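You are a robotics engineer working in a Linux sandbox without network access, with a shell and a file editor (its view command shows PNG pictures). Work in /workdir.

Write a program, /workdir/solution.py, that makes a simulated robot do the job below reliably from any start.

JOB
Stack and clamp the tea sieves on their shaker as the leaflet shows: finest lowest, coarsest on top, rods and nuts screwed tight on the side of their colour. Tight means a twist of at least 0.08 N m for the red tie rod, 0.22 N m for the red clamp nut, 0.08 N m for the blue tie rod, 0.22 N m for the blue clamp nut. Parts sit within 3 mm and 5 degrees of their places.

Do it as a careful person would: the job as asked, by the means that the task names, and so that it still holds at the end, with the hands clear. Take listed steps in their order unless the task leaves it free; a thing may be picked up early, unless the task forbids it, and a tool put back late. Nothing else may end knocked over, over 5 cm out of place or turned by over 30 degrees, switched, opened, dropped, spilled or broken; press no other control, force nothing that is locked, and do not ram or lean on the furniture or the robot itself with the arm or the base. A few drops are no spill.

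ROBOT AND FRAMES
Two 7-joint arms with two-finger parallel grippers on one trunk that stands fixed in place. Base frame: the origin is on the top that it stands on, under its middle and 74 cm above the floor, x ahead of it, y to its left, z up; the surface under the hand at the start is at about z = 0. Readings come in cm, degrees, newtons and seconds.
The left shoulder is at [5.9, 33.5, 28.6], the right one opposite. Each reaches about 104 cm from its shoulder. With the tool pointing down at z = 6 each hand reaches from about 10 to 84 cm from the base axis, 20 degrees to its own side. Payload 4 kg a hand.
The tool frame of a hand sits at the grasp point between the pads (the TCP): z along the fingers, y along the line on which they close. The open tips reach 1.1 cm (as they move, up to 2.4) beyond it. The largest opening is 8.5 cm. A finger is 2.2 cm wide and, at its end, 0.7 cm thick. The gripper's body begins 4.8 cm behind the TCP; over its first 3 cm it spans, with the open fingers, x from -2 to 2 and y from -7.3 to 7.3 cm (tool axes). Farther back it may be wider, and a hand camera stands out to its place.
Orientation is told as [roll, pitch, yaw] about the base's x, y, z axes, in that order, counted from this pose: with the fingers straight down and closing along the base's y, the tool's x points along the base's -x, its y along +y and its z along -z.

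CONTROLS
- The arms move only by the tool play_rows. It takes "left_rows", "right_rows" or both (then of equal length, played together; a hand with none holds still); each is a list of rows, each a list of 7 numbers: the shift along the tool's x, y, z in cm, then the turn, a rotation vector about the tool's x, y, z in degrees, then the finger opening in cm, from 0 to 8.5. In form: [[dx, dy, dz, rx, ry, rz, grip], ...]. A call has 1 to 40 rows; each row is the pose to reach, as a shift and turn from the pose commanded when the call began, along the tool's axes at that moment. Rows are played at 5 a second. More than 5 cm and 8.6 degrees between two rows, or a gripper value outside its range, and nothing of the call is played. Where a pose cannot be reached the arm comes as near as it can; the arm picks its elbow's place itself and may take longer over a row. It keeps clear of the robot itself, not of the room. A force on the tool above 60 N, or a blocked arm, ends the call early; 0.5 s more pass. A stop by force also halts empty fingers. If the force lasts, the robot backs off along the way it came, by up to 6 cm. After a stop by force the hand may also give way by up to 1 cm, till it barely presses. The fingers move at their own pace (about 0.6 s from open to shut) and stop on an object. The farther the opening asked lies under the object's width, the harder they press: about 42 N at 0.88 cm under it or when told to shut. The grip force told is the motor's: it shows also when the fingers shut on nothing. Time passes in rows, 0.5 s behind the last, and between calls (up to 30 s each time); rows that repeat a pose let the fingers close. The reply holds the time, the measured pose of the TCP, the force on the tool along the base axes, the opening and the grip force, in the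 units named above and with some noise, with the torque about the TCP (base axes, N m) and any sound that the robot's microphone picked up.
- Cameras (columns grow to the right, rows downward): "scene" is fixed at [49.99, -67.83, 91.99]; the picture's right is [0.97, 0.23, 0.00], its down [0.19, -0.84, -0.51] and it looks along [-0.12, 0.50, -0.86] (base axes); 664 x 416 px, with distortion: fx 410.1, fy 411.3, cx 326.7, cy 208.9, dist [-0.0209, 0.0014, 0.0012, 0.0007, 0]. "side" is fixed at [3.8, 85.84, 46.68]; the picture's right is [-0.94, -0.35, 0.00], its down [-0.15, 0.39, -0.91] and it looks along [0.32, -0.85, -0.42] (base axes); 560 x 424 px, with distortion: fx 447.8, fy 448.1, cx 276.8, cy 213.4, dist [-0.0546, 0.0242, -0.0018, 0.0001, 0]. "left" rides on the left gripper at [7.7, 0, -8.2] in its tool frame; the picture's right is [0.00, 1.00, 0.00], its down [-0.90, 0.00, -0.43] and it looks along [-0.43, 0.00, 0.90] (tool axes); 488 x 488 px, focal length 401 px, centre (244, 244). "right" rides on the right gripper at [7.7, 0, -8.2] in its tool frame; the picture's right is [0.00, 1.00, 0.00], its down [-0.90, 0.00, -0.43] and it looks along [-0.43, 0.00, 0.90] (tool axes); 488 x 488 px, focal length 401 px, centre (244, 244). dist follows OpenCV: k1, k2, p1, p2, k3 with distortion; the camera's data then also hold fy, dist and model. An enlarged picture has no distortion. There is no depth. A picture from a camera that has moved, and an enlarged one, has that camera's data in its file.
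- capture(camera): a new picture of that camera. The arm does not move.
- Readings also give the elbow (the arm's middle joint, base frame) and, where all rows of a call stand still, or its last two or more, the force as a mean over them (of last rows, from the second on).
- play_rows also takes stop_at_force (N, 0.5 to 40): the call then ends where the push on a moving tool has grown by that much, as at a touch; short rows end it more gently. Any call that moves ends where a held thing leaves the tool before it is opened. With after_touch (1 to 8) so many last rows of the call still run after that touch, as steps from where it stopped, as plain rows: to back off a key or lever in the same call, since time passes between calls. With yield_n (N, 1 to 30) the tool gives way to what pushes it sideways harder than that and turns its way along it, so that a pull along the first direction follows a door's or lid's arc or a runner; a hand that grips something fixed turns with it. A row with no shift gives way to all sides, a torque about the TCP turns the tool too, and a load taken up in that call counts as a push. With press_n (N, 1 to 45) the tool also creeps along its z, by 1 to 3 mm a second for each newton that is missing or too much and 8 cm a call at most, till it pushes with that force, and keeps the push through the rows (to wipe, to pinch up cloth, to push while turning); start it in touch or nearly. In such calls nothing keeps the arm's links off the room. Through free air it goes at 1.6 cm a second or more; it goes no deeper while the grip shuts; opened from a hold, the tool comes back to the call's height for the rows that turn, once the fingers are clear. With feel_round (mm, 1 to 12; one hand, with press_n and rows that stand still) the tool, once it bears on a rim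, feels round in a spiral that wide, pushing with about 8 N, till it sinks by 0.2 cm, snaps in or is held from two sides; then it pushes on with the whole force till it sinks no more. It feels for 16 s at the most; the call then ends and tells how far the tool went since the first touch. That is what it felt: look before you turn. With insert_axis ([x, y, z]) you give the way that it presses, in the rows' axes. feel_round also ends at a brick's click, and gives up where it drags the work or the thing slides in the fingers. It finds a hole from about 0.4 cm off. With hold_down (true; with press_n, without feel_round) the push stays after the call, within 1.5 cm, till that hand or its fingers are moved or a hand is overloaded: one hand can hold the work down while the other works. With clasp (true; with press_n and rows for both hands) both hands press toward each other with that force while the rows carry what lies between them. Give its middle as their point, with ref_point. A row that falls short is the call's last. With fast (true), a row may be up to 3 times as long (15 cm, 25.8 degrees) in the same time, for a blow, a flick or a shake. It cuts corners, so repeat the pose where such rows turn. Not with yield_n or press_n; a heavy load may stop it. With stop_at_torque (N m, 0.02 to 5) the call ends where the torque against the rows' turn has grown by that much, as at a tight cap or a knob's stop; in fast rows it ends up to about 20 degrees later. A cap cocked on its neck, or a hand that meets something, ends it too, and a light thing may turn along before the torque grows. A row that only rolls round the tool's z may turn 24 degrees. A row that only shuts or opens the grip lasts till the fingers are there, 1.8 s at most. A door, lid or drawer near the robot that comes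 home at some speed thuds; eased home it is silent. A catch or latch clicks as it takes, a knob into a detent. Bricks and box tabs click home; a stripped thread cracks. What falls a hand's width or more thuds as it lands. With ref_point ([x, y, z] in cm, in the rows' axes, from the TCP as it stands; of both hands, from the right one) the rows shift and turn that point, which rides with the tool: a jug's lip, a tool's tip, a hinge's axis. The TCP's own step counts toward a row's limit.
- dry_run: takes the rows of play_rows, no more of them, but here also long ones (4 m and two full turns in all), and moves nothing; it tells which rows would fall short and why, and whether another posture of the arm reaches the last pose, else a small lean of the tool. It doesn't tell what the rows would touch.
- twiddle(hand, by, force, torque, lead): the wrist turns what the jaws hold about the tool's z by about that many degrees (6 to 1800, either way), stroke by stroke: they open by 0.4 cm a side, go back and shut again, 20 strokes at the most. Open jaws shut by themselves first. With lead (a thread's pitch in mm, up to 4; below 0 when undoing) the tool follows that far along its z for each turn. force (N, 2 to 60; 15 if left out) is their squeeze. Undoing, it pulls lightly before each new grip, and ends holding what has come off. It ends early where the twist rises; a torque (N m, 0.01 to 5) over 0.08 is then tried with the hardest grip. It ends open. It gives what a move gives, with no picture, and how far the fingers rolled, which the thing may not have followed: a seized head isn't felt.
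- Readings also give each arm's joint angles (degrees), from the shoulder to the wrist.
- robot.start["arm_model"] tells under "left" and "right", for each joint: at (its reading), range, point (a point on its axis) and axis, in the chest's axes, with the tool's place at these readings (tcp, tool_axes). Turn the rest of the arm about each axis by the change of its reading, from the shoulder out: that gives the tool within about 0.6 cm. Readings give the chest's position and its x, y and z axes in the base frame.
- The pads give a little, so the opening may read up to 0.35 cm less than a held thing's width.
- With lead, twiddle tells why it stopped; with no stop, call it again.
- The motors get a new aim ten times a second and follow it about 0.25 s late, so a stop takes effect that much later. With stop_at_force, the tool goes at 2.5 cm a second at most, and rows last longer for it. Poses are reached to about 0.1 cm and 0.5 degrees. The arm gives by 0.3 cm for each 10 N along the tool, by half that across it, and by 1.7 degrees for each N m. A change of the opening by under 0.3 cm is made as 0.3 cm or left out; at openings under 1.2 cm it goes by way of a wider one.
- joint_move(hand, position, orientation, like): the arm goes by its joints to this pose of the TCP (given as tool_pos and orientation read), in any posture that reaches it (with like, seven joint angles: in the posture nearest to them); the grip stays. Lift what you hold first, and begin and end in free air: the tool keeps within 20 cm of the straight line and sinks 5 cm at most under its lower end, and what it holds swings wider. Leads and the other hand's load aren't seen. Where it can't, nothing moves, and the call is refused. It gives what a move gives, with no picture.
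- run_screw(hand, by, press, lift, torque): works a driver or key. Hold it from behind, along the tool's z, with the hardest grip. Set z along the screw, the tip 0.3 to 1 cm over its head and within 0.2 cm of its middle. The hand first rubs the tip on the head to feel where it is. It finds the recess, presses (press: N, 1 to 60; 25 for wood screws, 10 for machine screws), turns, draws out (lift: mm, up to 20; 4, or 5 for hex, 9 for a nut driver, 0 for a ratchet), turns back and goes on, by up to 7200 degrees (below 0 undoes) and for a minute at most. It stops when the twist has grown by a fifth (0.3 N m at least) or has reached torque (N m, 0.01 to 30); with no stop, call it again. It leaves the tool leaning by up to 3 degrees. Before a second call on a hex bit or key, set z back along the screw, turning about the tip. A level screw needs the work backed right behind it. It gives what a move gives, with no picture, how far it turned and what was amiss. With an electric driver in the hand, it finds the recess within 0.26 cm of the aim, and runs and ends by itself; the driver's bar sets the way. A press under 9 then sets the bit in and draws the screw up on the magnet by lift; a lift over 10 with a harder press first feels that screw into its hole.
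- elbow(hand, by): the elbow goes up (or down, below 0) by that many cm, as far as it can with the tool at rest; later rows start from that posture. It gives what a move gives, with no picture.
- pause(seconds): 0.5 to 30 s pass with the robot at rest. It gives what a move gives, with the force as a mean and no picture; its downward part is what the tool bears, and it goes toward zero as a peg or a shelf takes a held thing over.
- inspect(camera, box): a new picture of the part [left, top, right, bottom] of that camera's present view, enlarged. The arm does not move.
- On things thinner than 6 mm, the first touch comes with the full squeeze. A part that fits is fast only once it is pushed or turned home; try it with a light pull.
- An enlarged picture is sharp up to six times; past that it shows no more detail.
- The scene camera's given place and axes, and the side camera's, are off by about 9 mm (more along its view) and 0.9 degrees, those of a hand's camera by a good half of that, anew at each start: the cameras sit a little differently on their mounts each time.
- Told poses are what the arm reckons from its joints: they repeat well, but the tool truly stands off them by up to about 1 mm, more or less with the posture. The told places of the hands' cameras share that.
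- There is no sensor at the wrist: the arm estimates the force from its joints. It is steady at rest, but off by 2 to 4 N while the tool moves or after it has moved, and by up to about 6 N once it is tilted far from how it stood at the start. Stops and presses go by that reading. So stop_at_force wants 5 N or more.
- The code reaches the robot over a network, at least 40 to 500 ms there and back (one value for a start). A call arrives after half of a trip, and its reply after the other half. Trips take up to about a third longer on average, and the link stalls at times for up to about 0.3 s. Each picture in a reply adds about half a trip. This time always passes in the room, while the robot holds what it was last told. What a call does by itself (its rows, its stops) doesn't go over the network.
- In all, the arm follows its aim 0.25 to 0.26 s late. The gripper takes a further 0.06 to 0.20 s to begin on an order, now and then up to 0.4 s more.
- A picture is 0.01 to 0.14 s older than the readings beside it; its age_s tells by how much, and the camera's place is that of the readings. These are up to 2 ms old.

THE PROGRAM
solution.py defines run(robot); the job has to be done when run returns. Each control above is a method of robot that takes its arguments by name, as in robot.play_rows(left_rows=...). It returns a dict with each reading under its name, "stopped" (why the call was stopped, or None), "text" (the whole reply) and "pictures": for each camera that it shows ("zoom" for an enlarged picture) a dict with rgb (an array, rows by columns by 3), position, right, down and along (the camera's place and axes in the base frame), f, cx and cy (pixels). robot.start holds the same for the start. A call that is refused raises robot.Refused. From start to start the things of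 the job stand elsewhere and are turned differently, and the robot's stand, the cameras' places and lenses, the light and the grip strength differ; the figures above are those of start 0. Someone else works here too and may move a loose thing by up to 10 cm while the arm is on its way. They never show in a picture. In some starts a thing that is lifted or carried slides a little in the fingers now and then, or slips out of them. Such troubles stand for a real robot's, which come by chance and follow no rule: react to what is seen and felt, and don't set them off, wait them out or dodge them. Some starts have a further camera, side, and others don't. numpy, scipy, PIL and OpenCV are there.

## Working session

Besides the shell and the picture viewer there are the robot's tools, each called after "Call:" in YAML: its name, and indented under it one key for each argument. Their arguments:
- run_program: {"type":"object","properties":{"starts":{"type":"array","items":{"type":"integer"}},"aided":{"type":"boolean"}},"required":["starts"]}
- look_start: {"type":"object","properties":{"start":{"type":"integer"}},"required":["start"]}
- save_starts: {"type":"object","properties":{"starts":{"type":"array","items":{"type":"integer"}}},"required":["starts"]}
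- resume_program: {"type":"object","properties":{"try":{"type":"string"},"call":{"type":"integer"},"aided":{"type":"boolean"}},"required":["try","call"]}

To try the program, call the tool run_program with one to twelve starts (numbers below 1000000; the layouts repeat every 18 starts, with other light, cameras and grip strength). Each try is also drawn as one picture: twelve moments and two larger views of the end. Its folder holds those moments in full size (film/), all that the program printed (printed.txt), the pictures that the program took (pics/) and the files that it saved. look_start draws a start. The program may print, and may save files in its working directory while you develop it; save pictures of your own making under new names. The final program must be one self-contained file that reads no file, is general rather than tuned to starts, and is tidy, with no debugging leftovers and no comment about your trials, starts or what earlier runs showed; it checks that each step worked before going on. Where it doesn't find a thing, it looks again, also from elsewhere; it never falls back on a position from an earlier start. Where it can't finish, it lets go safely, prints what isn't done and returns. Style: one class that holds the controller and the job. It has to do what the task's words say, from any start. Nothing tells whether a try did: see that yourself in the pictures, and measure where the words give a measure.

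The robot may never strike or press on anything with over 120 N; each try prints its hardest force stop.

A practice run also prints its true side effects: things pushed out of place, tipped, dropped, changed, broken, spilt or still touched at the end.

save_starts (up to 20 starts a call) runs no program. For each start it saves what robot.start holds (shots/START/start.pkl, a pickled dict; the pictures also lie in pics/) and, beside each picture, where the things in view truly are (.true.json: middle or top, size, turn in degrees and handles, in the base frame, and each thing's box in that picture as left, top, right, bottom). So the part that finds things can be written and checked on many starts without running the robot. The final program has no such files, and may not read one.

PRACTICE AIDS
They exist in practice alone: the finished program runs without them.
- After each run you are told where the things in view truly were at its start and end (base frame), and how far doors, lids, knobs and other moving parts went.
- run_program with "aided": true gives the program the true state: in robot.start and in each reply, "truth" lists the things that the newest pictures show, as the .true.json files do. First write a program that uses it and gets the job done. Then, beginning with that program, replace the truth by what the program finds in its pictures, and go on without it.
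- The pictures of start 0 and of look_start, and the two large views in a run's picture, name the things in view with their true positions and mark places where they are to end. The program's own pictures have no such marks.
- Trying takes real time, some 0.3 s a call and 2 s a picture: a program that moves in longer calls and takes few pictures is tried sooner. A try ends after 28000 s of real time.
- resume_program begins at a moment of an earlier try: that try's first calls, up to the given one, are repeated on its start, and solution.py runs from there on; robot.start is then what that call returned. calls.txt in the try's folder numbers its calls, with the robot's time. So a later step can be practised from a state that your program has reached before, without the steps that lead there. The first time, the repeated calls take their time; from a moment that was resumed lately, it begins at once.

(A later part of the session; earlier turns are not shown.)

```bash
cd /workdir; cat src/60_find.py src/75_search.py
```

```text
    # ------------------------------------------------------------------ finding things

    @staticmethod
    def tint(rgb):
        """Colours as complex numbers: the angle is the hue and the length the saturation."""
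        return rgb @ np.exp(2j * np.pi * np.arange(3) / 3) / (rgb.max(-1) + 12)

    def coloured(self, tint, colour, faint=0.2, full=0.35):
        """How well tints match a colour, from 0 to 1."""
        hue, spread = HUES[colour]
        stray = self.wrap(np.angle(tint, deg=True) - hue) / spread
        return self.ramp(abs(tint), faint, full) * np.exp(-0.5 * stray ** 2)

    @staticmethod
    def bare_table(view):
        """Which pixels of a view show the green table top."""
        if not hasattr(view, "table"):
            red, green, blue = cv2.split(np.log(cv2.GaussianBlur(view.rgb, (0, 0), 1.2) + 8))
            greenness = green - 0.4 * red - 0.6 * blue
            likely = (green > red + 0.1) & (green > blue) & (green < blue + 0.4)
            usual = np.median(greenness[likely]) if likely.any() else 1.0
            view.table = np.float32((greenness > 0.5 * usual) & (greenness < 1.9 * usual)
                                    & (green > red + 0.02) & (green > blue - 0.08))
        return view.table

    def flatten(self, view, ground, height):
        """A view redrawn to scale on a level plane at a height, as far as it lies over a block."""
        middle = self.cast(view, [np.array(view.rgb.shape[1::-1]) / 2], height)[0]
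        distance = np.linalg.norm(middle - view.eye)
        extent = np.hypot(ground.long, ground.wide) + ground.radius + 9
        low = np.maximum(middle[:2] - 0.85 * distance, np.array(ground[:2]) - extent)
        high = np.minimum(middle[:2] + 0.85 * distance, np.array(ground[:2]) + extent)
        if min(high - low) < 4 or view.eye[2] < height + 5 or distance > 120:
            return None
        to_rays = np.c_[LEVEL[:, :2] / PLAN_SCALE, np.r_[low, height] - view.eye]
        blur = max(0.2, 0.4 * view.lens[0, 0] / distance / PLAN_SCALE)
        rgb = cv2.warpPerspective(
            cv2.GaussianBlur(view.rgb, (0, 0), blur), view.lens @ view.axes.T @ to_rays,
            tuple(int(side) for side in (high - low) * PLAN_SCALE),
            flags=cv2.INTER_LINEAR | cv2.WARP_INVERSE_MAP)
        return Bag(rgb=rgb, low=low, edges=self.edge_field(rgb, 0.9))

    @staticmethod
    def rings(plan, radius):
        """For each pixel of a plan, how well a circle of this radius round it lies on edges."""
        reach = int(radius * PLAN_SCALE) + 3
        y, x = np.mgrid[-reach:reach + 1, -reach:reach + 1]
        band = np.exp(-0.5 * ((np.hypot(x, y) - radius * PLAN_SCALE) / 0.7) ** 2)
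        band, twice = band / band.sum(), 2 * np.arctan2(y, x)
        return (cv2.filter2D(plan.edges[..., 0], -1, band * np.cos(twice))
                + cv2.filter2D(plan.edges[..., 1], -1, band * np.sin(twice)))

    @staticmethod
    def peaks(plan, scores, least, height):
        """The places of a plan's best local maxima, given at a height."""
        scores = np.float32(scores)
        rows, columns = np.nonzero((scores == cv2.dilate(scores, np.ones((17, 17)))) & (scores > least))
        best = np.argsort(-scores[rows, columns])[:14]
        return [np.r_[plan.low + np.r_[columns[i], rows[i]] / PLAN_SCALE, height] for i in best]

    def find_shaker(self, views):
        """The shaker's middle and the direction of its red stud: a ring between two colour marks."""
        best = Bag(score=0.1, middle=None, angle=None)
        angles = np.arange(0.0, 360.0, 2.0)
        marks = STUD_REACH * self.toward(angles)[:, None] + 1.25 * self.toward(angles[::12])
        for view in views:
            plan = self.flatten(view, TABLE, PLATE_Z + 0.5)
            scores = np.minimum(self.rings(plan, 4.3), self.rings(plan, 3.7))
            for middle in self.peaks(plan, scores, 0.25, PLATE_Z):
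                tints = self.tint(self.read(view.rgb, self.project(view, middle + marks)))
                score = (self.coloured(tints, "red", 0.05, 0.3).mean(1)
                         * np.roll(self.coloured(tints, "blue", 0.05, 0.3).mean(1), len(angles) // 2))
                if score.max() > best.score:
                    best = Bag(score=score.max(), middle=middle, angle=angles[score.argmax()])
        return best.middle, best.angle

    @staticmethod
    def map_cells(height):
        cells = np.moveaxis(np.indices(MAP_SHAPE), 0, -1) * CELL + MAP_CORNER
        return np.dstack([cells, np.full(MAP_SHAPE, height)])

    def table_map(self, views, height):
        """The cells of the map through which, at a height, some view sees the bare table."""
        cells = self.map_cells(height)
        green = np.max([self.read(self.bare_table(view), self.project(view, cells))
                        for view in views], axis=0) > 0.5
        return ndimage.binary_propagation(CELL * ndimage.distance_transform_edt(green) > 4, mask=green)

    def find_board(self, views):
        """The peg board's pose: a slab of its size with the bare table round it."""
        long, wide, thick, _ = SLABS["board"]
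        bare = np.float32(self.table_map(views, thick))
        cells = self.map_cells(0.0)
        patch = np.moveaxis(np.indices((65, 65)) - 32, 0, -1) * CELL
        away = self.beside(cells, [self.shaker])[..., 0] > wide - 1
        guesses = []
        for angle in range(0, 180, 3):
            edge = self.beside(patch, [Block(0, 0, angle, long, wide, 0, 0)])[..., 0]
            outside, inside = (edge > 0.2) & (edge < 1.7), (edge < 0) * np.exp(edge / 2)
            scores = cv2.filter2D(bare, -1, outside / outside.sum() - inside / inside.sum()) * away
            guesses.append((scores.max(), angle, cells.reshape(-1, 3)[scores.argmax()]))
        score, angle, pos = max(guesses)
        if score < 0.55:
            return None
        rot = self.turn(angle * UP)
        view = max(views, key=lambda view: len(self.outline(view, "board", pos, rot)[0]))
        return self.fit(view, "board", [(pos, rot)], 0.5, (.5, .5, .02, .01, .01, 3))

    def map_clutter(self, known, least):
        """Notes each cell's distance from all that is not bare table, not known and not smaller."""
        strange = ~self.bare
        strange[strange] = self.beside(self.map_cells(0.0)[strange], known).min(-1) > 2.5
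        cores = CELL * ndimage.distance_transform_edt(strange) > least
        self.rooms = CELL * (ndimage.distance_transform_edt(~cores)
                             - ndimage.distance_transform_edt(cores)) - least

    def room(self, points):
        """The level distance of points from the clutter and from the table's edges."""
        cells = np.clip(np.round((points[..., :2] - MAP_CORNER) / CELL), 0, np.subtract(MAP_SHAPE, 1))
        return self.rooms[cells[..., 0].astype(int), cells[..., 1].astype(int)]

    def suspects(self, view, kind, ground):
        """Poses at which a view hints at a part of this kind lying on a block."""
        base = ground.top + (COLLAR if kind == "washer" and ground is self.board else 0)
        radius, height = KINDS[kind].ring
        plan = self.flatten(view, ground, base + height)
        if plan is None:
            return []
        places = [] if kind == "rod" else self.peaks(plan, self.rings(plan, radius), 0.3, base)
        if kind in ("rod", "nut"):
            cells = np.dstack(np.indices(plan.rgb.shape[:2])[::-1]) / PLAN_SCALE + plan.low
            sleeves = self.project(view, np.dstack([cells, np.full(cells.shape[:2], base + 12)]))
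            tints = self.tint(plan.rgb)
            for colour in ("red", "blue"):
                paint = self.coloured(tints, colour, 0.12, 0.27)
                scores = cv2.GaussianBlur(paint, (0, 0), 0.65 * radius * PLAN_SCALE)
                if kind == "rod":
                    sleeve = self.read(self.coloured(self.tint(view.rgb), colour), sleeves)
                    scores = np.sqrt(scores * cv2.GaussianBlur(sleeve, (0, 0), 0.5 * PLAN_SCALE))
                places += self.peaks(plan, scores - cv2.blur(paint, (65, 65)), 0.25, base)
        places = [place for i, place in enumerate(places) if self.beside(place, [ground])[0] < 0
                  and all(self.apart(place, other) > 0.8 for other in places[:i])]
        if kind != "bar":
            return [(place, LEVEL) for place in places]
        holes, angles, poses = self.rings(plan, 0.5), np.arange(0.0, 360.0), []
        for place in places:
            ends = ((place + STUD_REACH * self.toward(angles))[:, :2] - plan.low) * PLAN_SCALE
            scores = self.read(holes, ends).reshape(2, -1).sum(0)
            if scores.max() > 0.5:
                poses.append((place, self.turn(angles[scores.argmax()] * UP)))
        return poses

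    def circle(self, pose, radius, height):
        """Points of a circle round a part's axis."""
        return pose.pos + (radius * self.toward(np.arange(0.0, 360.0, 10.0)) + height * UP) @ pose.rot.T

    def exposed(self, view, kind, pose):
        """The share of a part's telltale ring that nothing fixed hides from a view."""
        ring = self.circle(pose, *KINDS[kind].ring)[::3]
        rays = ring + np.linspace(0.05, 0.9, 25)[:, None, None] ** 2 * (view.eye - ring)
        clear = self.clearance(rays, self.fixtures()).min((0, 2)) > 0
        return np.mean(clear & self.in_sight(view, ring))

    def resemblance(self, view, kind, pose):
        """How well the colours at a pose suit a part of this kind, for each colour that it comes in."""
        def zone(radius, height):
            points = self.circle(pose, radius, height)
            seen = self.in_sight(view, points)
            rgb = self.read(view.rgb, self.project(view, points[seen] if seen.any() else points))
            tints = self.tint(rgb)
            return np.median(tints.real) + 1j * np.median(tints.imag), rgb.mean(1) + 5

        if kind in ("sieve", "lid"):
            rim, (inside, shine) = zone(3.69, 2.5)[0], zone(2.2, 1.0)
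            knob = self.ramp(np.median(zone(0.4, 2.7)[1]) / np.percentile(shine, 75), 0.8, 0.55)
            steel = self.ramp(abs(inside), 0.55, 0.4)
            if kind == "lid":
                return {"steel": steel * knob}
            painted = self.ramp(abs(rim - inside), 0.07, 0.17)
            scores = {colour: steel * painted * self.coloured(rim, colour, 0.08, 0.2)
                      for colour in HUES if colour != "brass"}
            return {**scores, "steel": (steel - max(scores.values())) * (1 - 0.7 * knob)}
        if kind == "rod":
            sleeve, foot = zone(0.6, 13.0)[0], zone(1.0, 2.5)[0]
            return {colour: self.coloured(sleeve, colour) * self.coloured(foot, colour, 0.1, 0.25)
                    for colour in ("red", "blue")}
        if kind == "nut":
            top, shine = zone(1.15, 1.6)
            hole = min(zone(radius, 1.6)[1].min() for radius in (0.1, 0.4, 0.7)) / np.median(shine)
            return {colour: self.coloured(top, colour, 0.12, 0.25) * self.ramp(hole, 0.9, 0.4)
                    for colour in ("red", "blue")}
        if kind == "washer":
            top, shine = zone(0.9, 0.4)
            return {"brass": max(self.coloured(top, "brass"), self.ramp(np.median(shine), 215, 245))}
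        if kind == "buffer":
            top, shine = zone(0.82, 1.2)
            dark = np.median(shine) / np.percentile(zone(2.2, 0.0)[1], 75)
            return {"black": self.ramp(abs(top), 0.28, 0.15) * self.ramp(dark, 1.15, 0.85)}
        return {"steel": self.ramp(abs(zone(1.45, 1.2)[0]), 0.55, 0.4)}

    def spot(self, view, kinds):
        """Everything in a view that may be a loose part of these kinds, with a score up to 1."""
        sightings = []
        for ground in self.grounds():
            for kind in kinds:
                for pos, rot in self.suspects(view, kind, ground):
                    pose, credit = Bag(pos=pos, rot=rot), 1.0
                    if ground is TABLE:
                        around = self.project(view, self.circle(pose, KINDS[kind].radius + 1.2, 0.5))
                        credit = self.ramp(self.read(self.bare_table(view), around).mean(), 0.1, 0.3)
                        credit *= self.room(pos) > 0
                    elif ground is not self.board:
                        axes = [self.axis(HANDS[0], side) for side in (-1, 0, 1)]
                        credit = self.apart(axes, pos).min() > 2.3 + 0.7 * (ground is self.shaker)
                    if (self.clearance(pos + 0.6 * UP, self.fixtures()).min() < 0
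                            or credit * max(self.resemblance(view, kind, pose).values()) < 0.1
                            or self.exposed(view, kind, pose) < 0.55):
                        continue
                    pose = self.fit(view, kind, [(pos, rot)], 0.9 if kind == "nut" else 0.5,
                                    (1, 1, .2, 1, 1, 3 if kind == "bar" else .01))
                    credit *= self.ramp(pose.share, *((0.1, 0.55) if kind == "nut" else (0.25, 0.65)))
                    sightings += [Bag(kind=kind, colour=colour, score=credit * score, pos=pose.pos, rot=pose.rot)
                                  for colour, score in self.resemblance(view, kind, pose).items()
                                  if credit * score > 0.1]
        return sightings

    def take_stock(self, views):
        """Renews what is known of the loose parts, as far as these views show the table."""
        def same(a, b):
            return (a.kind, a.colour) == (b.kind, b.colour) and self.apart(a.pos, b.pos) < 1.5

        def witnesses(thing):
            return sum(self.exposed(view, thing.kind, thing) == 1
                       and self.apart(thing.pos, view.eye) < view.eye[2] - thing.pos[2]
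                       and self.in_sight(view, thing.pos + KINDS[thing.kind].waist * UP)
                       for view in views)

        kinds = sorted({part.kind for part in self.loose()})
        sightings = [sighting for view in views for sighting in self.spot(view, kinds)]
        things = []
        for best in sorted(sightings, key=lambda sighting: -sighting.score):
            if not any(same(best, thing) for thing in things):
                scores = [other.score for other in sightings if same(best, other)]
                thing = Bag(**vars(best))
                thing.score = sum(scores) / (max(len(scores), witnesses(best)) + 0.2)
                things.append(thing)
        self.things = things + [old for old in self.things if old.kind in kinds
                                and (old.kind == "rod" and old.score > 0.5 or not witnesses(old))
                                and not any(same(old, new) and new.score > old.score for new in things)]
        self.assign()

    def assign(self):
        """Gives each loose part the sighting that suits it best; one place serves one part only."""
        def overlap(weaker, stronger):
            reach = max(KINDS[weaker.kind].radius, KINDS[stronger.kind].radius) + 0.3
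            return self.apart(weaker.pos, stronger.pos) < (reach if weaker.score < 0.6 else 1.5)

        parts, places = self.loose(), []
        scores, choices = np.zeros((len(parts), len(self.things) + len(parts))), {}
        for thing in sorted(self.things, key=lambda thing: -thing.score):
            place = next((i for i, other in enumerate(places) if overlap(thing, other)), len(places))
            if place == len(places):
                places.append(thing)
            for row, part in enumerate(parts):
                if ((part.kind, part.colour) == (thing.kind, thing.colour) and thing.score > 0.2
                        and (row, place) not in choices):
                    choices[row, place] = thing
                    moved = self.apart(part.seen.pos, thing.pos) if part.seen else np.inf
                    scores[row, place] = thing.score + 0.1 * np.exp(-moved / 15)
        for row, place in zip(*linear_sum_assignment(-scores)):
            parts[row].seen = choices.get((row, place))

    # ------------------------------------------------------------------ what is known of the table

    def loose(self):
        return [part for part in self.parts if not part.placed and part is not self.load]

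    def axis(self, hand, side):
        """The shaker's middle (side 0) or one of its studs, as this hand has measured it."""
        middle, angle = self.plate[hand]
        return middle + side * STUD_REACH * self.toward(angle)

    def seat(self, hand, part):
        """The pose at which a part is to rest, as far as it has been screwed on."""
        sunk = min(part.turned, 2250) / 360 * PITCH / 10
        return Bag(pos=np.r_[self.axis(hand, part.side)[:2], part.rest - sunk],
                   rot=self.turn(self.plate[hand][1] * UP))

    @staticmethod
    def middle(kind, pose):
        return pose.pos + KINDS[kind].height / 2 * pose.rot[:, 2]

    @staticmethod
    def underside(kind, pose):
        """The height of a part's lowest point."""
        if kind in SLABS:
            return pose.pos[2] - abs(pose.rot[2, :2]) @ SLABS[kind][:2]
        return pose.pos[2] + min(height * pose.rot[2, 2] - radius * np.hypot(*pose.rot[:2, 2])
                                 for radius, height in SECTIONS[kind])

    def bulk(self, kind, pose):
        """A part as blocks."""
        size, slant = KINDS[kind], np.hypot(*pose.rot[:2, 2])
        if kind in TIERS and self.tilt(pose.rot) < 8:
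            return [Block(*pose.pos[:2], 0, 0, 0, radius, pose.pos[2] + height)
                    for radius, height in TIERS[kind]]
        middle = self.middle(kind, pose)
        top = middle[2] + size.height / 2 * abs(pose.rot[2, 2]) + size.radius * slant
        if kind == "bar":
            return [Block(*middle[:2], self.bearing(pose.rot[:, 0]), *SLABS["bar"][:2], 0, top)]
        return [Block(*middle[:2], self.bearing(pose.rot[:, 2]), size.height / 2 * slant, 0, size.radius, top)]

    def ground_under(self, part, pose):
        """The height of the surface under the middle of a part at a pose."""
        middle, blocks = self.middle(part.kind, pose), self.fixtures()
        return max([0.0] + [block.top for block, distance in zip(blocks, self.beside(middle, blocks))
                            if distance < 0 and block.top < middle[2] + 0.8])

    def on_peg(self, part):
        """Whether a part is a washer that waits on the collar of a peg."""
        return part.kind == "washer" and any(self.apart(part.seen.pos, peg) < 0.8 for peg in self.pegs)

    def note(self, part, pose):
        """Records where a part lies, in place of any other sighting there."""
        self.forget(pose.pos)
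        part.seen = Bag(kind=part.kind, colour=part.colour, score=1.0, pos=pose.pos, rot=pose.rot)
        self.things.append(part.seen)
        self.assign()

    def forget(self, place, within=1.5):
        """Drops the sightings at a place."""
        self.things = [thing for thing in self.things if self.apart(thing.pos, place) > within]
        self.assign()

    def grounds(self):
        """The surfaces on which a loose part may lie."""
        tops = [self.bulk(part.kind, part.seen)[0] for part in self.parts
                if part.placed and part.kind in ("lid", "bar")]
        return [block for block in (TABLE, self.board, self.shaker) if block] + tops

    def fixtures(self):
        """The robot's own mounts, the shaker, the board and the parts that are in place."""
        blocks = TRUNK + [Block(*self.shoulder[hand][:2], 0, 0, 0, 6.2, 99) for hand in HANDS]
        if self.board:
            blocks.append(self.board)
        if self.shaker:
            blocks += [self.shaker._replace(top=LEDGE_Z), Block(*self.shaker[:3], *PLATE_SIZE, 0, PLATE_Z)]
        return blocks + [block for part in self.parts if part.placed
                         for block in self.bulk(part.kind, part.seen)]

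    def obstacles(self, but=None):
        """Every known thing as blocks, leaving out one loose part."""
        return self.fixtures() + self.pegs + [
            block for part in self.loose() if part.seen and part is not but
            for block in self.bulk(part.kind, part.seen)]

    def learn_table(self, views):
        """Finds the board, the loose parts and the clutter in the views of a survey."""
        board = self.find_board(views)
        if board:
            long, wide, thick, _ = SLABS["board"]
            self.board = Block(*board.pos[:2], self.bearing(board.rot[:, 0]), long, wide, 0, thick)
            self.pegs = [Block(*peg[:2], 0, 0, 0, 0.4, thick + 1.2)
                         for peg in board.pos + PEGS @ board.rot.T]
        self.bare |= self.table_map(views, 0.0)
        self.map_clutter(self.fixtures(), 5.0)
        self.take_stock(views)
        self.map_clutter(self.obstacles(), 1.0)

    # ------------------------------------------------------------------ searching

    def painted(self, view, colour):
        """Which pixels of a view may belong to a part of this colour."""
        rgb = cv2.GaussianBlur(view.rgb, (0, 0), 1.0)
        tint, shine = self.tint(rgb), rgb.mean(-1)
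        if colour in HUES:
            mask = self.coloured(tint, colour) > 0.4
        elif colour == "black":
            mask = (abs(tint) < 0.25) & (shine < np.median(shine))
        else:
            mask = abs(tint) < 0.5
        return mask & (self.bare_table(view) == 0)

    def silhouette(self, view, blocks, margin):
        """Which pixels of a view these blocks cover, each widened by a margin."""
        mask, round_it = np.zeros(view.rgb.shape[:2], np.uint8), self.toward(np.arange(10.0, 360.0, 20.0))
        for x, y, angle, long, wide, radius, top in blocks:
            rim = np.sign(round_it) * (long, wide, 0) + (radius + margin) * round_it
            rim = rim @ self.turn(angle * UP).T + (x, y, 0)
            corners = np.concatenate([rim + height * UP for height in np.linspace(0, top + margin, 6)])
            corners = corners[(corners - view.eye) @ view.axes[:, 2] > 2]
            if len(corners):
                cv2.fillConvexPoly(mask, cv2.convexHull(np.int32(self.project(view, corners))), 1)
        return mask > 0

    def strange_spots(self, view, part):
        """The places at which a view shows a part's colour although nothing is known to be there."""
        known = [block for block in self.obstacles(part) if part.colour == "steel" or block.radius]
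        known += [Block(*self.axis(view.hand, side)[:2], 0, 0, 0, MARK_RADIUS, PLATE_Z) for side in (1, -1)]
        mask = self.painted(view, part.colour) & ~self.silhouette(view, known, 0.6)
        pixels = np.argwhere(mask)[:, ::-1]
        places = self.cast(view, pixels, 1.2)
        for block in self.grounds()[1:]:
            higher = self.cast(view, pixels, block.top + 1.2)
            places = np.where(self.beside(higher, [block]) < 0, higher, places)
        kept = self.in_sight(view, places) & (self.room(places) > -2) & (self.apart(places, view.eye) < 55)
        mask[mask] = kept
        labels = ndimage.label(ndimage.binary_dilation(mask, iterations=2))[0][mask]
        spots = []
        for label in np.unique(labels):
            blob = places[kept][labels == label]
            middle = (blob.min(0) + blob.max(0)) / 2
            area = len(blob) * (np.linalg.norm(middle - view.eye) / view.lens[0, 0]) ** 2
            if (8 if part.colour == "steel" else 1) < area < 12 * KINDS[part.kind].radius ** 2 + 60:
                spots.append(middle)
        return sorted(spots, key=lambda spot: self.apart(spot, view.tool_pos))[:6]

    def postures(self, kind, place):
        """Poses spread over all the ways in which a part may lie with its middle at a place.

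        A rod has one of its two coloured pieces there instead.
        """
        if kind == "rod":
            rots = [self.turn(tilt * self.toward(angle)) for tilt in range(60, 115, 10) for angle in range(0, 360, 5)]
            return [(place - height * rot[:, 2], rot) for rot in rots for height in (1.5, 12.0)]
        if kind == "bar":
            rots = [self.turn(angle * UP) @ self.turn((0, tilt, 0))
                    for angle in range(0, 180, 8) for tilt in (0, -18, 18)]
        else:
            rots = [self.turn(tilt * self.toward(angle))
                    for tilt in np.arange(0, 91 if kind in TWO_FACED else 181, 22.5)
                    for angle in np.linspace(0, 360, 1 + int(15 * np.sin(np.radians(tilt))), endpoint=False)]
        return [(place - KINDS[kind].height / 2 * rot[:, 2], rot) for rot in rots]

    def hunches(self, view, part):
        """Places where a fallen part may lie, each with the poses that it may have there."""
        hunches = []
        for pose in filter(None, (part.seen, self.seat(view.hand, part))):
            middle = self.middle(part.kind, pose)
            hunches.append((middle, [(pose.pos, pose.rot)] if part.kind == "rod" else self.postures(part.kind, middle)))
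        for spot in self.strange_spots(view, part):
            if all(np.linalg.norm(spot - place) > 1.5 for place, _ in hunches):
                hunches.append((spot, self.postures(part.kind, spot)))
        return hunches

    def merit(self, view, part, pose):
        """Near 1 if a fitted pose is truly the part: its colour fills the outline and ends there."""
        size, (usual_share, usual_paint) = KINDS[part.kind], LOOKS[part.kind]
        pixels, _ = self.draw(view, self.outline(view, part.kind, pose.pos, pose.rot), pose.pos, pose.rot)
        twins = [other.seen.pos for other in self.parts if other.placed and other.size.radius == size.radius]
        if len(pixels) < 12 or any(np.linalg.norm(pose.pos - twin) < 1 for twin in twins):
            return 0.0
        outside = cv2.fillConvexPoly(np.ones(view.rgb.shape[:2], np.uint8), cv2.convexHull(np.int32(pixels)), 0)
        away = ndimage.distance_transform_edt(outside) * np.linalg.norm(pose.pos - view.eye) / view.lens[0, 0]
        painted = self.painted(view, part.colour)
        merit = pose.share / usual_share * self.ramp(painted[away == 0].mean() / usual_paint, 0.3, 0.8)
        merit *= 1 - min(1.5 * np.average(painted, weights=(abs(away - 0.3) < 0.17) + 1e-9), 0.35)
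        hover = self.underside(part.kind, pose) - self.ground_under(part, pose)
        doubts = (part.kind not in LONG and hover < -1.5, size.radius < 2 and part.kind not in LONG and abs(hover) > 0.3,
                  not self.in_sight(view, self.circle(pose, size.radius, size.waist)).all())
        return merit * 0.8 ** sum(doubts)

    def examine(self, hand, part, place, guesses):
        """The pose of a fallen part in an enlarged picture, and its merit, which is less near a decoy."""
        radius = KINDS[part.kind].radius
        span = 1 + 0.5 * radius
        view = self.look(hand, place, {"rod": 17, "bar": 9}.get(part.kind, radius) + span + 0.5)
        rough = self.fit_roughly(view, part.kind, guesses, span)
        found = self.measure(view, part.kind, rough, self.ground_under(part, rough), 0.3)
        found.merit = self.merit(view, part, found)
        found.merit *= 0.85 ** sum(self.apart(found.pos, decoy) < 3 for decoy in part.decoys)
        return found

    def track_down(self, view, part):
        """Looks closely wherever a view hints at a part that has gone astray; tells if one is of merit."""
        self.take_stock([view])
        finds = [self.examine(view.hand, part, place, guesses) for place, guesses in self.hunches(view, part)
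                 if self.in_sight(view, place, border=25)]
        best = max(finds, key=lambda found: found.merit, default=Bag(merit=0.0))
        if best.merit < 0.8 - 0.1 * part.searches:
            return False
        if part.seen:
            self.forget(part.seen.pos)
        self.note(part, best)
        return True

    def search(self, part):
        """Looks for a part round the place where it was last and all over the table, ever less strictly."""
        def sighted(view):
            if part.astray:
                return self.track_down(view, part) and part.seen
            self.take_stock([view])
            return part.seen and part.seen.score > 0.5

        while part.searches < 5:
            if part.last_place is not None:
                if any(sighted(self.look(hand)) for hand in self.lookouts_over(part.last_place)):
                    return
            views = []
            for hand in self.lookouts():
                views.append(self.look(hand))
                if part.astray and sighted(views[-1]):
                    return
            self.learn_table(views)
            part.searches += 1
            if part.seen and part.seen.score > 0.35:
                return
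            part.astray = True
        raise LookupError(f"the {part.name} is nowhere to be seen")
```

```bash
cd /workdir; cat src/70_look.py; cat dev/x_toss.py; cat dev/build.sh; cat dev/tail.py
```

```text
    # ------------------------------------------------------------------ looking

    def look(self, hand, point=None, half=None):
        """A picture from a hand at rest: the whole view, or so many cm round a point, enlarged."""
        self.call("pause", seconds=0.5)
        pos, rot = self.pose(hand)
        if point is None:
            picture = self.call("capture", camera=hand)["pictures"][hand]
        else:
            whole = self.make_view(hand, self.robot.start["pictures"][hand], 0.0)
            whole.tool_pos, whole.tool_rot = pos, rot
            self.mounted(whole, self.mount[hand])
            side = len(whole.rgb)
            depth = max((point - whole.eye) @ whole.axes[:, 2], 1.0)
            reach = int(np.clip(whole.lens[0, 0] * half / depth, side / 11, side / 2))
            middle = np.clip(self.project(whole, point), reach, side - reach).astype(int)
            box = np.r_[middle - reach, middle + reach].tolist()
            picture = self.call("inspect", camera=hand, box=box)["pictures"]["zoom"]
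        view = self.make_view(hand, picture, self.gap(hand))
        self.bias[hand] = self.bias[hand] + view.tool_pos - pos
        return view

    def look_at(self, hand, kind, pose, margin):
        """A picture that a part at this pose fills, but for a margin."""
        if kind in LONG:
            return self.look(hand)
        return self.look(hand, self.middle(kind, pose), 1.1 * KINDS[kind].radius + margin)

    def lookouts(self):
        """Takes the hands from one vantage point to the next, each time to somewhat different ones."""
        turn, farther = ((0, 0), (-12, 10), (-24, -5))[self.surveys % 3]
        self.surveys += 1
        for hand in sorted(HANDS, key=self.parked.get):
            self.grip[hand] = WIDE_OPEN
            for radius, azimuth, roll, lean in LOOKOUTS:
                self.travel(hand, *self.from_polar(hand, radius + farther, (azimuth + turn) * OUTWARD[hand],
                                                   45.5, roll * OUTWARD[hand], 0, lean, 0))
                yield hand

    def lookouts_over(self, place):
        """Takes a hand over a place and turns its camera to one side after another."""
        hand = min(HANDS, key=lambda hand: abs(self.apart(place, self.shoulder[hand]) - 40))
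        radius = np.clip(self.apart(place, self.shoulder[hand]), 22, 55)
        self.grip[hand] = WIDE_OPEN
        for roll in (0, 110, -110):
            self.travel(hand, *self.from_polar(hand, radius, self.azimuth(hand, place), 35, roll, 0, 0, 0))
            yield hand

    def calibrate(self, hand, middle, angle):
        """Measures how a camera sits on its hand, and the shaker, from views of the colour marks."""
        azimuth = self.azimuth(hand, middle)
        views = []
        for spread in (110, 70, 130):
            for roll, height, along in ((-1, 30, 4), (-1, 17, 0), (0, 17, 0), (1, 17, 0), (1, 30, -4),
                                        (0, 30, 0)):
                for tilt in range(0, 45, 3):
                    lean = self.turn(tilt * self.toward(azimuth - 90))
                    pos = middle + lean @ ((height - PLATE_Z) * UP + along * self.toward(angle))
                    rot = lean @ self.frame(azimuth + roll * spread)
                    if self.stretch(hand, pos, rot) < 68:
                        break
                self.travel(hand, pos, rot)
                views.append(self.look(hand))
            solved = self.solve_mount(views, middle, angle, self.mount[hand])
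            if solved.marks > 7 and solved.spread < 0.04:
                self.mount[hand], self.plate[hand] = solved.mount, (solved.middle, solved.angle)
                return
        raise RuntimeError(f"the {hand} camera cannot make out the shaker's colour marks")

    def measure(self, view, kind, pose, ground, span):
        """The pose of a part near a given one: resting squarely on the ground at that height, or leaning."""
        spin = 4 if kind == "bar" or self.tilt(pose.rot) > 20 else 0.01
        free = self.fit(view, kind, [(pose.pos, pose.rot)], span, (3, 3, 1, 8, 8, spin))
        if free.share < 0.55 and kind not in LONG:
            rough = self.fit_roughly(view, kind, self.postures(kind, self.middle(kind, pose)), span + 0.6)
            other = self.refine(view, kind, rough.pos, rough.rot, (3, 3, 1, 8, 8, 8))
            free = max(free, other, key=lambda found: found.share)
        tilt = self.tilt(free.rot) + 1e-9
        square = Bag(rot=self.turn(self.lean_of(free.rot[:, 2]) * (90 * round(tilt / 90) / tilt - 1)) @ free.rot)
        square.pos = self.middle(kind, free) - KINDS[kind].height / 2 * square.rot[:, 2]
        square.pos[2] += ground - self.underside(kind, square)
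        square = self.fit(view, kind, [(square.pos, square.rot)], 0.6, (3, 3, .06, .3, .3, spin))
        return square if square.share > 0.85 * free.share - 0.02 else free

    def locate(self, hand, part, span):
        """Measures a loose part closely; tells whether it is still there."""
        seen = part.seen
        view = self.look_at(hand, part.kind, seen, span + 0.5)
        found = self.measure(view, part.kind, seen, self.ground_under(part, seen) + COLLAR * self.on_peg(part), span)
        if found.share < 0.4 or (part.astray and self.merit(view, part, found) < 0.5 - 0.08 * part.searches):
            return False
        seen.pos, seen.rot = found.pos, found.rot
        return True

    def measure_load(self):
        """Measures how the load sits in the fingers; it can slide along the pads and turn on them."""
        part, upright = self.load, self.frame(0.0)
        view = self.look_at(part.hand, part.kind, self.load_pose(), 0.9)
        view.tool_pos, view.tool_rot = np.zeros(3), upright
        self.mounted(view, self.mount[part.hand])
        pos, rot = upright @ part.held.pos, upright @ part.held.rot
        spin = 1 if part.kind == "bar" else 0.01
        found = self.fit(view, part.kind, [(pos, rot)], 0.3, (.5, .3, .2, 1, 3, spin))
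        if found.share < (0.9 * part.held.share if part.held.share > 0.6 else 0.7):
            waist, slack = pos + part.size.waist * rot[:, 2], (2, .3, 2, 1, 10, spin)
            swings = [self.turn((0, pitch, 0)) for pitch in range(-60, 61, 2 if part.kind in LONG else 5)]
            rough = self.fit_roughly(view, part.kind, [(waist + swing @ (pos - waist), swing @ rot)
                                                       for swing in swings], 1.4, slack)
            slid = self.fit(view, part.kind, [(rough.pos, rough.rot)], 0.3, slack)
            found = slid if slid.share > found.share + 0.02 else found
        if found.share > 0.25:
            part.held = Bag(pos=found.pos @ upright, rot=upright.T @ found.rot, share=found.share)
        return found.share > 0.25

    def load_pose(self):
        pos, rot = self.pose(self.load.hand)
        return Bag(pos=pos + rot @ self.load.held.pos, rot=rot @ self.load.held.rot)

    def measure_tip(self, hand, side, pos, rot):
        """A rod's tip as seen from straight above, by a hand that is about to come down at pos."""
        tip = np.r_[self.axis(hand, side)[:2], TIP_Z]
        over = np.r_[(tip - rot @ EYE)[:2], pos[2]]
        if not self.reaches(hand, over, rot):
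            return tip
        self.travel(hand, over, rot)
        found = self.fit(self.look(hand, tip, 1.2), "tip", [(tip, LEVEL)], 0.3, (1, 1, .1, .01, .01, .01))
        return found.pos if found.share > 0.4 and self.apart(found.pos, tip) < 0.35 else tip
class Extra(Dev):
    def assemble(s):
        s.persist("find the shaker", 4, s.prepare); s.rng = np.random.default_rng(int(s.state['clock'] * 100))
        for i, times in ((13, 3), (15, 5), (11, 3), (9, 2), (3 + int(s.rng.integers(6)), 2), (10, 2), (int(s.rng.integers(2)), 2)):
            part = s.parts[i]
            for k in range(times + 1):
                s.toss = k < times
                if s.state['clock'] > 2600: return
                s.limit = s.state['clock'] + 450
                try: s.persist(part.name, 6, s.install, part)
                except LookupError as e: s.limit = 1e9; s.log('FAILED', e); s.persist('x', 3, s.finish); break
        s.limit = 1e9
    limit = 1e9
    def look(s, *a, **k):
        if s.state['clock'] > s.limit and not s.load: raise LookupError('time')
        return super().look(*a, **k)
    def seated(s, hand, part): raise StopIteration
    def install(s, part):
        try: return super().install(part)
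        except StopIteration: part.astray, part.last_place = s.toss, s.pose(part.hand)[0]; return True
    def put_on(s):
        part = s.load; s.measure_load()
        if s.seat_heading(s.seat(part.hand, part)) is None: return False
        s.log('INHAND', [(t['name'], round(abs(t['tilt'] - s.tilt(s.load_pose().rot)))) for t in s.pic['truth'] or [] if np.linalg.norm(t['centre'] - s.middle(part.kind, s.load_pose())) < 2])
        if not s.toss: s.set_aside(); return True
        tilt = s.rng.choice([0, s.rng.uniform(15, 40), s.rng.uniform(40, 95)]) if part.kind in ('nut', 'buffer', 'washer') else s.rng.uniform(50, 105)
        places = [p for p in s.free_places(part) if s.room(p) > 14 and p[0] > 18 and s.apart(p, s.shaker) < 40] or s.free_places(part)
        for _ in range(3000):
            place = places[s.rng.integers(len(places))]; az = s.azimuth(part.hand, place); tilt *= .999; rot = s.frame(az, tilt * s.toward(az - 90))
            pos = place + (s.rng.uniform(14, 26) + (12 if part.kind == 'rod' else 0)) * UP
            if s.reaches(part.hand, pos, rot) and s.apart(pos - 31 * rot[:, 2], s.shoulder[part.hand]) > 27 and s.judge(part.hand, pos[None, None], rot[None], 8.5, s.obstacles())[1][0] > 2: break
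        s.shift(part.hand, 12 * UP); s.travel(part.hand, pos, rot); s.log('TOSS', pos, tilt); s.load = None; s.set_grip(part.hand, 8.5); return True
#!/bin/bash
cd /workdir
cat src/*.py > solution.py
if [ "$1" != final ]; then
echo "TRACED='solve_mount plan_grasp measure grasp measure_tip seated screw set_aside search put_on twist_borne plan_set_down note strange_spots examine'.split()" >> solution.py
cat dev/tail.py $1 >> solution.py; fi
python3 -c "exec(open('solution.py').read())"


import sys, pickle, time, traceback, zlib
np.set_printoptions(suppress=True, linewidth=250, precision=2, legacy="1.25" if np.__version__ >= "2" else False)
def brief(x, s):
    if isinstance(x, Bag):
        d = vars(x)
        if 'name' in d: return d['name']
        if 'rgb' in d: return 'view#%s' % d.get('n')
        if 'pos' in d and 'rot' in d: return '<%s lean%s%s>' % (d['pos'], s.lean_of(d['rot'][:, 2])[:2].round(1), (' sh%.2f' % d['share'] if 'share' in d else '') + (' m%.2f' % d['merit'] if 'merit' in d else ''))
        return '<' + ' '.join('%s=%s' % (k, brief(v, s)) for k, v in d.items()) + '>'
    if isinstance(x, np.ndarray) and x.shape == (3, 3):
        h, l = s.heading_and_lean(x); return 'h%.0f t%.1f' % (h, np.linalg.norm(l))
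    if isinstance(x, (float, np.floating)): return '%.2f' % x
    if isinstance(x, list) and len(x) > 8: return '..'
    if isinstance(x, (list, tuple)): return '(' + ','.join(brief(v, s) for v in x[:4]) + ')'
    return str(x)
class Pk(pickle.Pickler):
    def persistent_id(s, o): return (type(o).__name__, tuple(o)) if isinstance(o, (Kind, Block)) else None
class Unpk(pickle.Unpickler):
    def persistent_load(s, p): return globals()[p[0]](*p[1])
class Dev(SieveStacker):
    depth = 0; npic = 0; ncall = 0; joints_log = None
    def log(s, *a): print('%6.0f' % s.state['clock'], ' ' * s.depth + ' '.join(map(str, a)))
    def call(s, control, **k):
        s.ncall += 1; t0 = s.state['clock']; before = s.state.get(str(k.get('hand')) + '_joint angles')
        try:
            r = super().call(control, **k)
        except RuntimeError as e:
            s.log('!!', s.ncall, control, e, s.state['stopped'], [(s.state[h + '_tool_pos'], s.gap(h)) for h in HANDS if not s.parked[h]], s.state.get('sound')); raise
        h = k.get('hand') or next((h for h in HANDS if h + '_rows' in k), None)
        extra = {a: b for a, b in r.items() if not a.startswith(('left', 'right', 'chest')) and not a.startswith(('stopped', 'stops so')) and a not in ('text', 'clock', 'pictures', 'truth')}
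        if h and (r['stopped'] or extra or 'press_n' in k):
            s.log('*', s.ncall, control, h, s.pose(h)[0], 'F', r[h + '_wrist_force'], 'gap', s.gap(h), 'q7', r[h + '_joint angles'][6], (r['stopped'] or '').replace('the force on the tool changed by as much as was asked', 'ASKED')[:45 if 'as was asked' in (r['stopped'] or '') else 300], extra or '')
        for l in r['text'].split('\n'):
            if 'out of reach' in l: s.log('!', s.ncall, l, r[h + '_joint angles'], s.pose(h)[0])
        if h and s.joints_log: print(s.ncall, control[:5], h[0], r[h + '_joint angles'], s.pose(h)[0].round(0), file=s.joints_log)
        if control == 'joint_move': s.log('joint_move', h, before, '->', r[h + '_joint angles'], '%.1f s' % (r['clock'] - t0))
        if r.get('pictures'):
            s.pic = dict(list(r['pictures'].values())[0], truth=r.get('truth')); p = getattr(s, 'cur', None)
            if p and p.astray and not s.load and r.get('truth'):
                T = [(t['centre'], t['tilt']) for t in r['truth'] if t['name'].split()[-1] == ('pan' if 'pan' in p.name else p.kind) and (p.kind not in ('sieve', 'nut', 'rod') or p.colour in t['name'])]
                if T and T != getattr(s, 'lastT', None): s.log('TRUTH', T); s.lastT = T
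        return r
    def look(s, hand, *a, **k):
        v = super().look(hand, *a, **k); v.n = s.npic; s.npic += 1
        f = sys._getframe(1); names = []
        while f: names.append(f.f_code.co_name); f = f.f_back
        tag = next(n for n in names if n not in ('look', 'look_at', 'traced', '<genexpr>', '<listcomp>'))
        p = dict(s.pic, hand=hand, gap=v.gap, tag=tag, mount=s.mount[hand], plate=dict(s.plate), held=s.load and vars(s.load.held), call=s.ncall, args=a, part=getattr(s, 'cur', Bag(name='')).name, seen=getattr(s, 'cur', Bag(seen=None)).seen and dict(vars(s.cur.seen)))
        p['rgb'] = cv2.imencode('.png', np.asarray(p['rgb']))[1]
        with open('views.pkl', 'ab') as o: pickle.dump(p, o)
        return v
    def take_stock(s, views):
        old = {p.name: p.seen.pos for p in s.loose() if p.seen}
        super().take_stock(views)
        s.log('stock', [v.n for v in views], ' '.join('%s:%s' % (p.name.replace(' ', '_'), '%s%.2f' % (p.seen.pos.round(1), p.seen.score) if p.seen else None) for i, p in enumerate(s.loose())
              if i == 0 or not p.seen or p.name not in old or s.apart(old[p.name], p.seen.pos) > 1))
    def measure_load(s):
        r = super().measure_load(); h = s.load.held
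        s.log('held view#%d' % (s.npic - 1), r, h.pos, (np.degrees(h.rot[:2, 2])).round(1), 'sh%.2f' % h.share, 'gap', s.gap(s.load.hand), 'bias', s.bias[s.load.hand]); return r
    def line_up(s, target, heading, within):
        n = s.ncall; e0 = s.load_pose().pos - target.pos; super().line_up(target, heading, within); s.aim = target.pos
        if within < .1: s.log('line_up', e0, '->', s.load_pose().pos - target.pos, 'tilt %.1f' % s.tilt(s.load_pose().rot), 'moves', (s.ncall - n) // 2)
    def lower(s, *a):
        r = super().lower(*a); s.log('lower', a, '%.2f' % r, 'off', (s.load_pose().pos - getattr(s, 'aim', 0))[:2], 'gap', s.gap(s.load.hand)); return r
    def install(s, part):
        with open('state_%d.pkl' % s.ncall, 'wb') as o: Pk(o).dump({k: v for k, v in vars(s).items() if k not in ('joints_log', 'robot', 'pic', 'sections', 'state')})
        s.cur = part; s.log('=====', part.name, 'call', s.ncall); return super().install(part)
    def assemble(s):
        try: super().assemble()
        except Exception: traceback.print_exc(file=sys.stdout); raise
def _trace(name):
    inner = getattr(Dev, name)
    def traced(s, *a, **k):
        try: r = inner(s, *a, **k)
        except Exception as e:
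            s.log(name, *[brief(x, s) for x in a], 'RAISED', e); raise
        s.log(name, *[brief(x, s) for x in a], '->', brief(r, s)); return r
    setattr(Dev, name, traced)
for _n in TRACED:
    if hasattr(Dev, _n): _trace(_n)
def run(robot):
    real = sys.stdout; sys.stdout = open('log.txt', 'w', buffering=1)
    s = globals().get('Extra', Dev)(robot); s.joints_log = open('joints.txt', 'w', buffering=1)
    try: s.run()
    except Exception: traceback.print_exc(file=sys.stdout)
    s.log('end; calls', s.ncall, 'pictures', s.npic)
```

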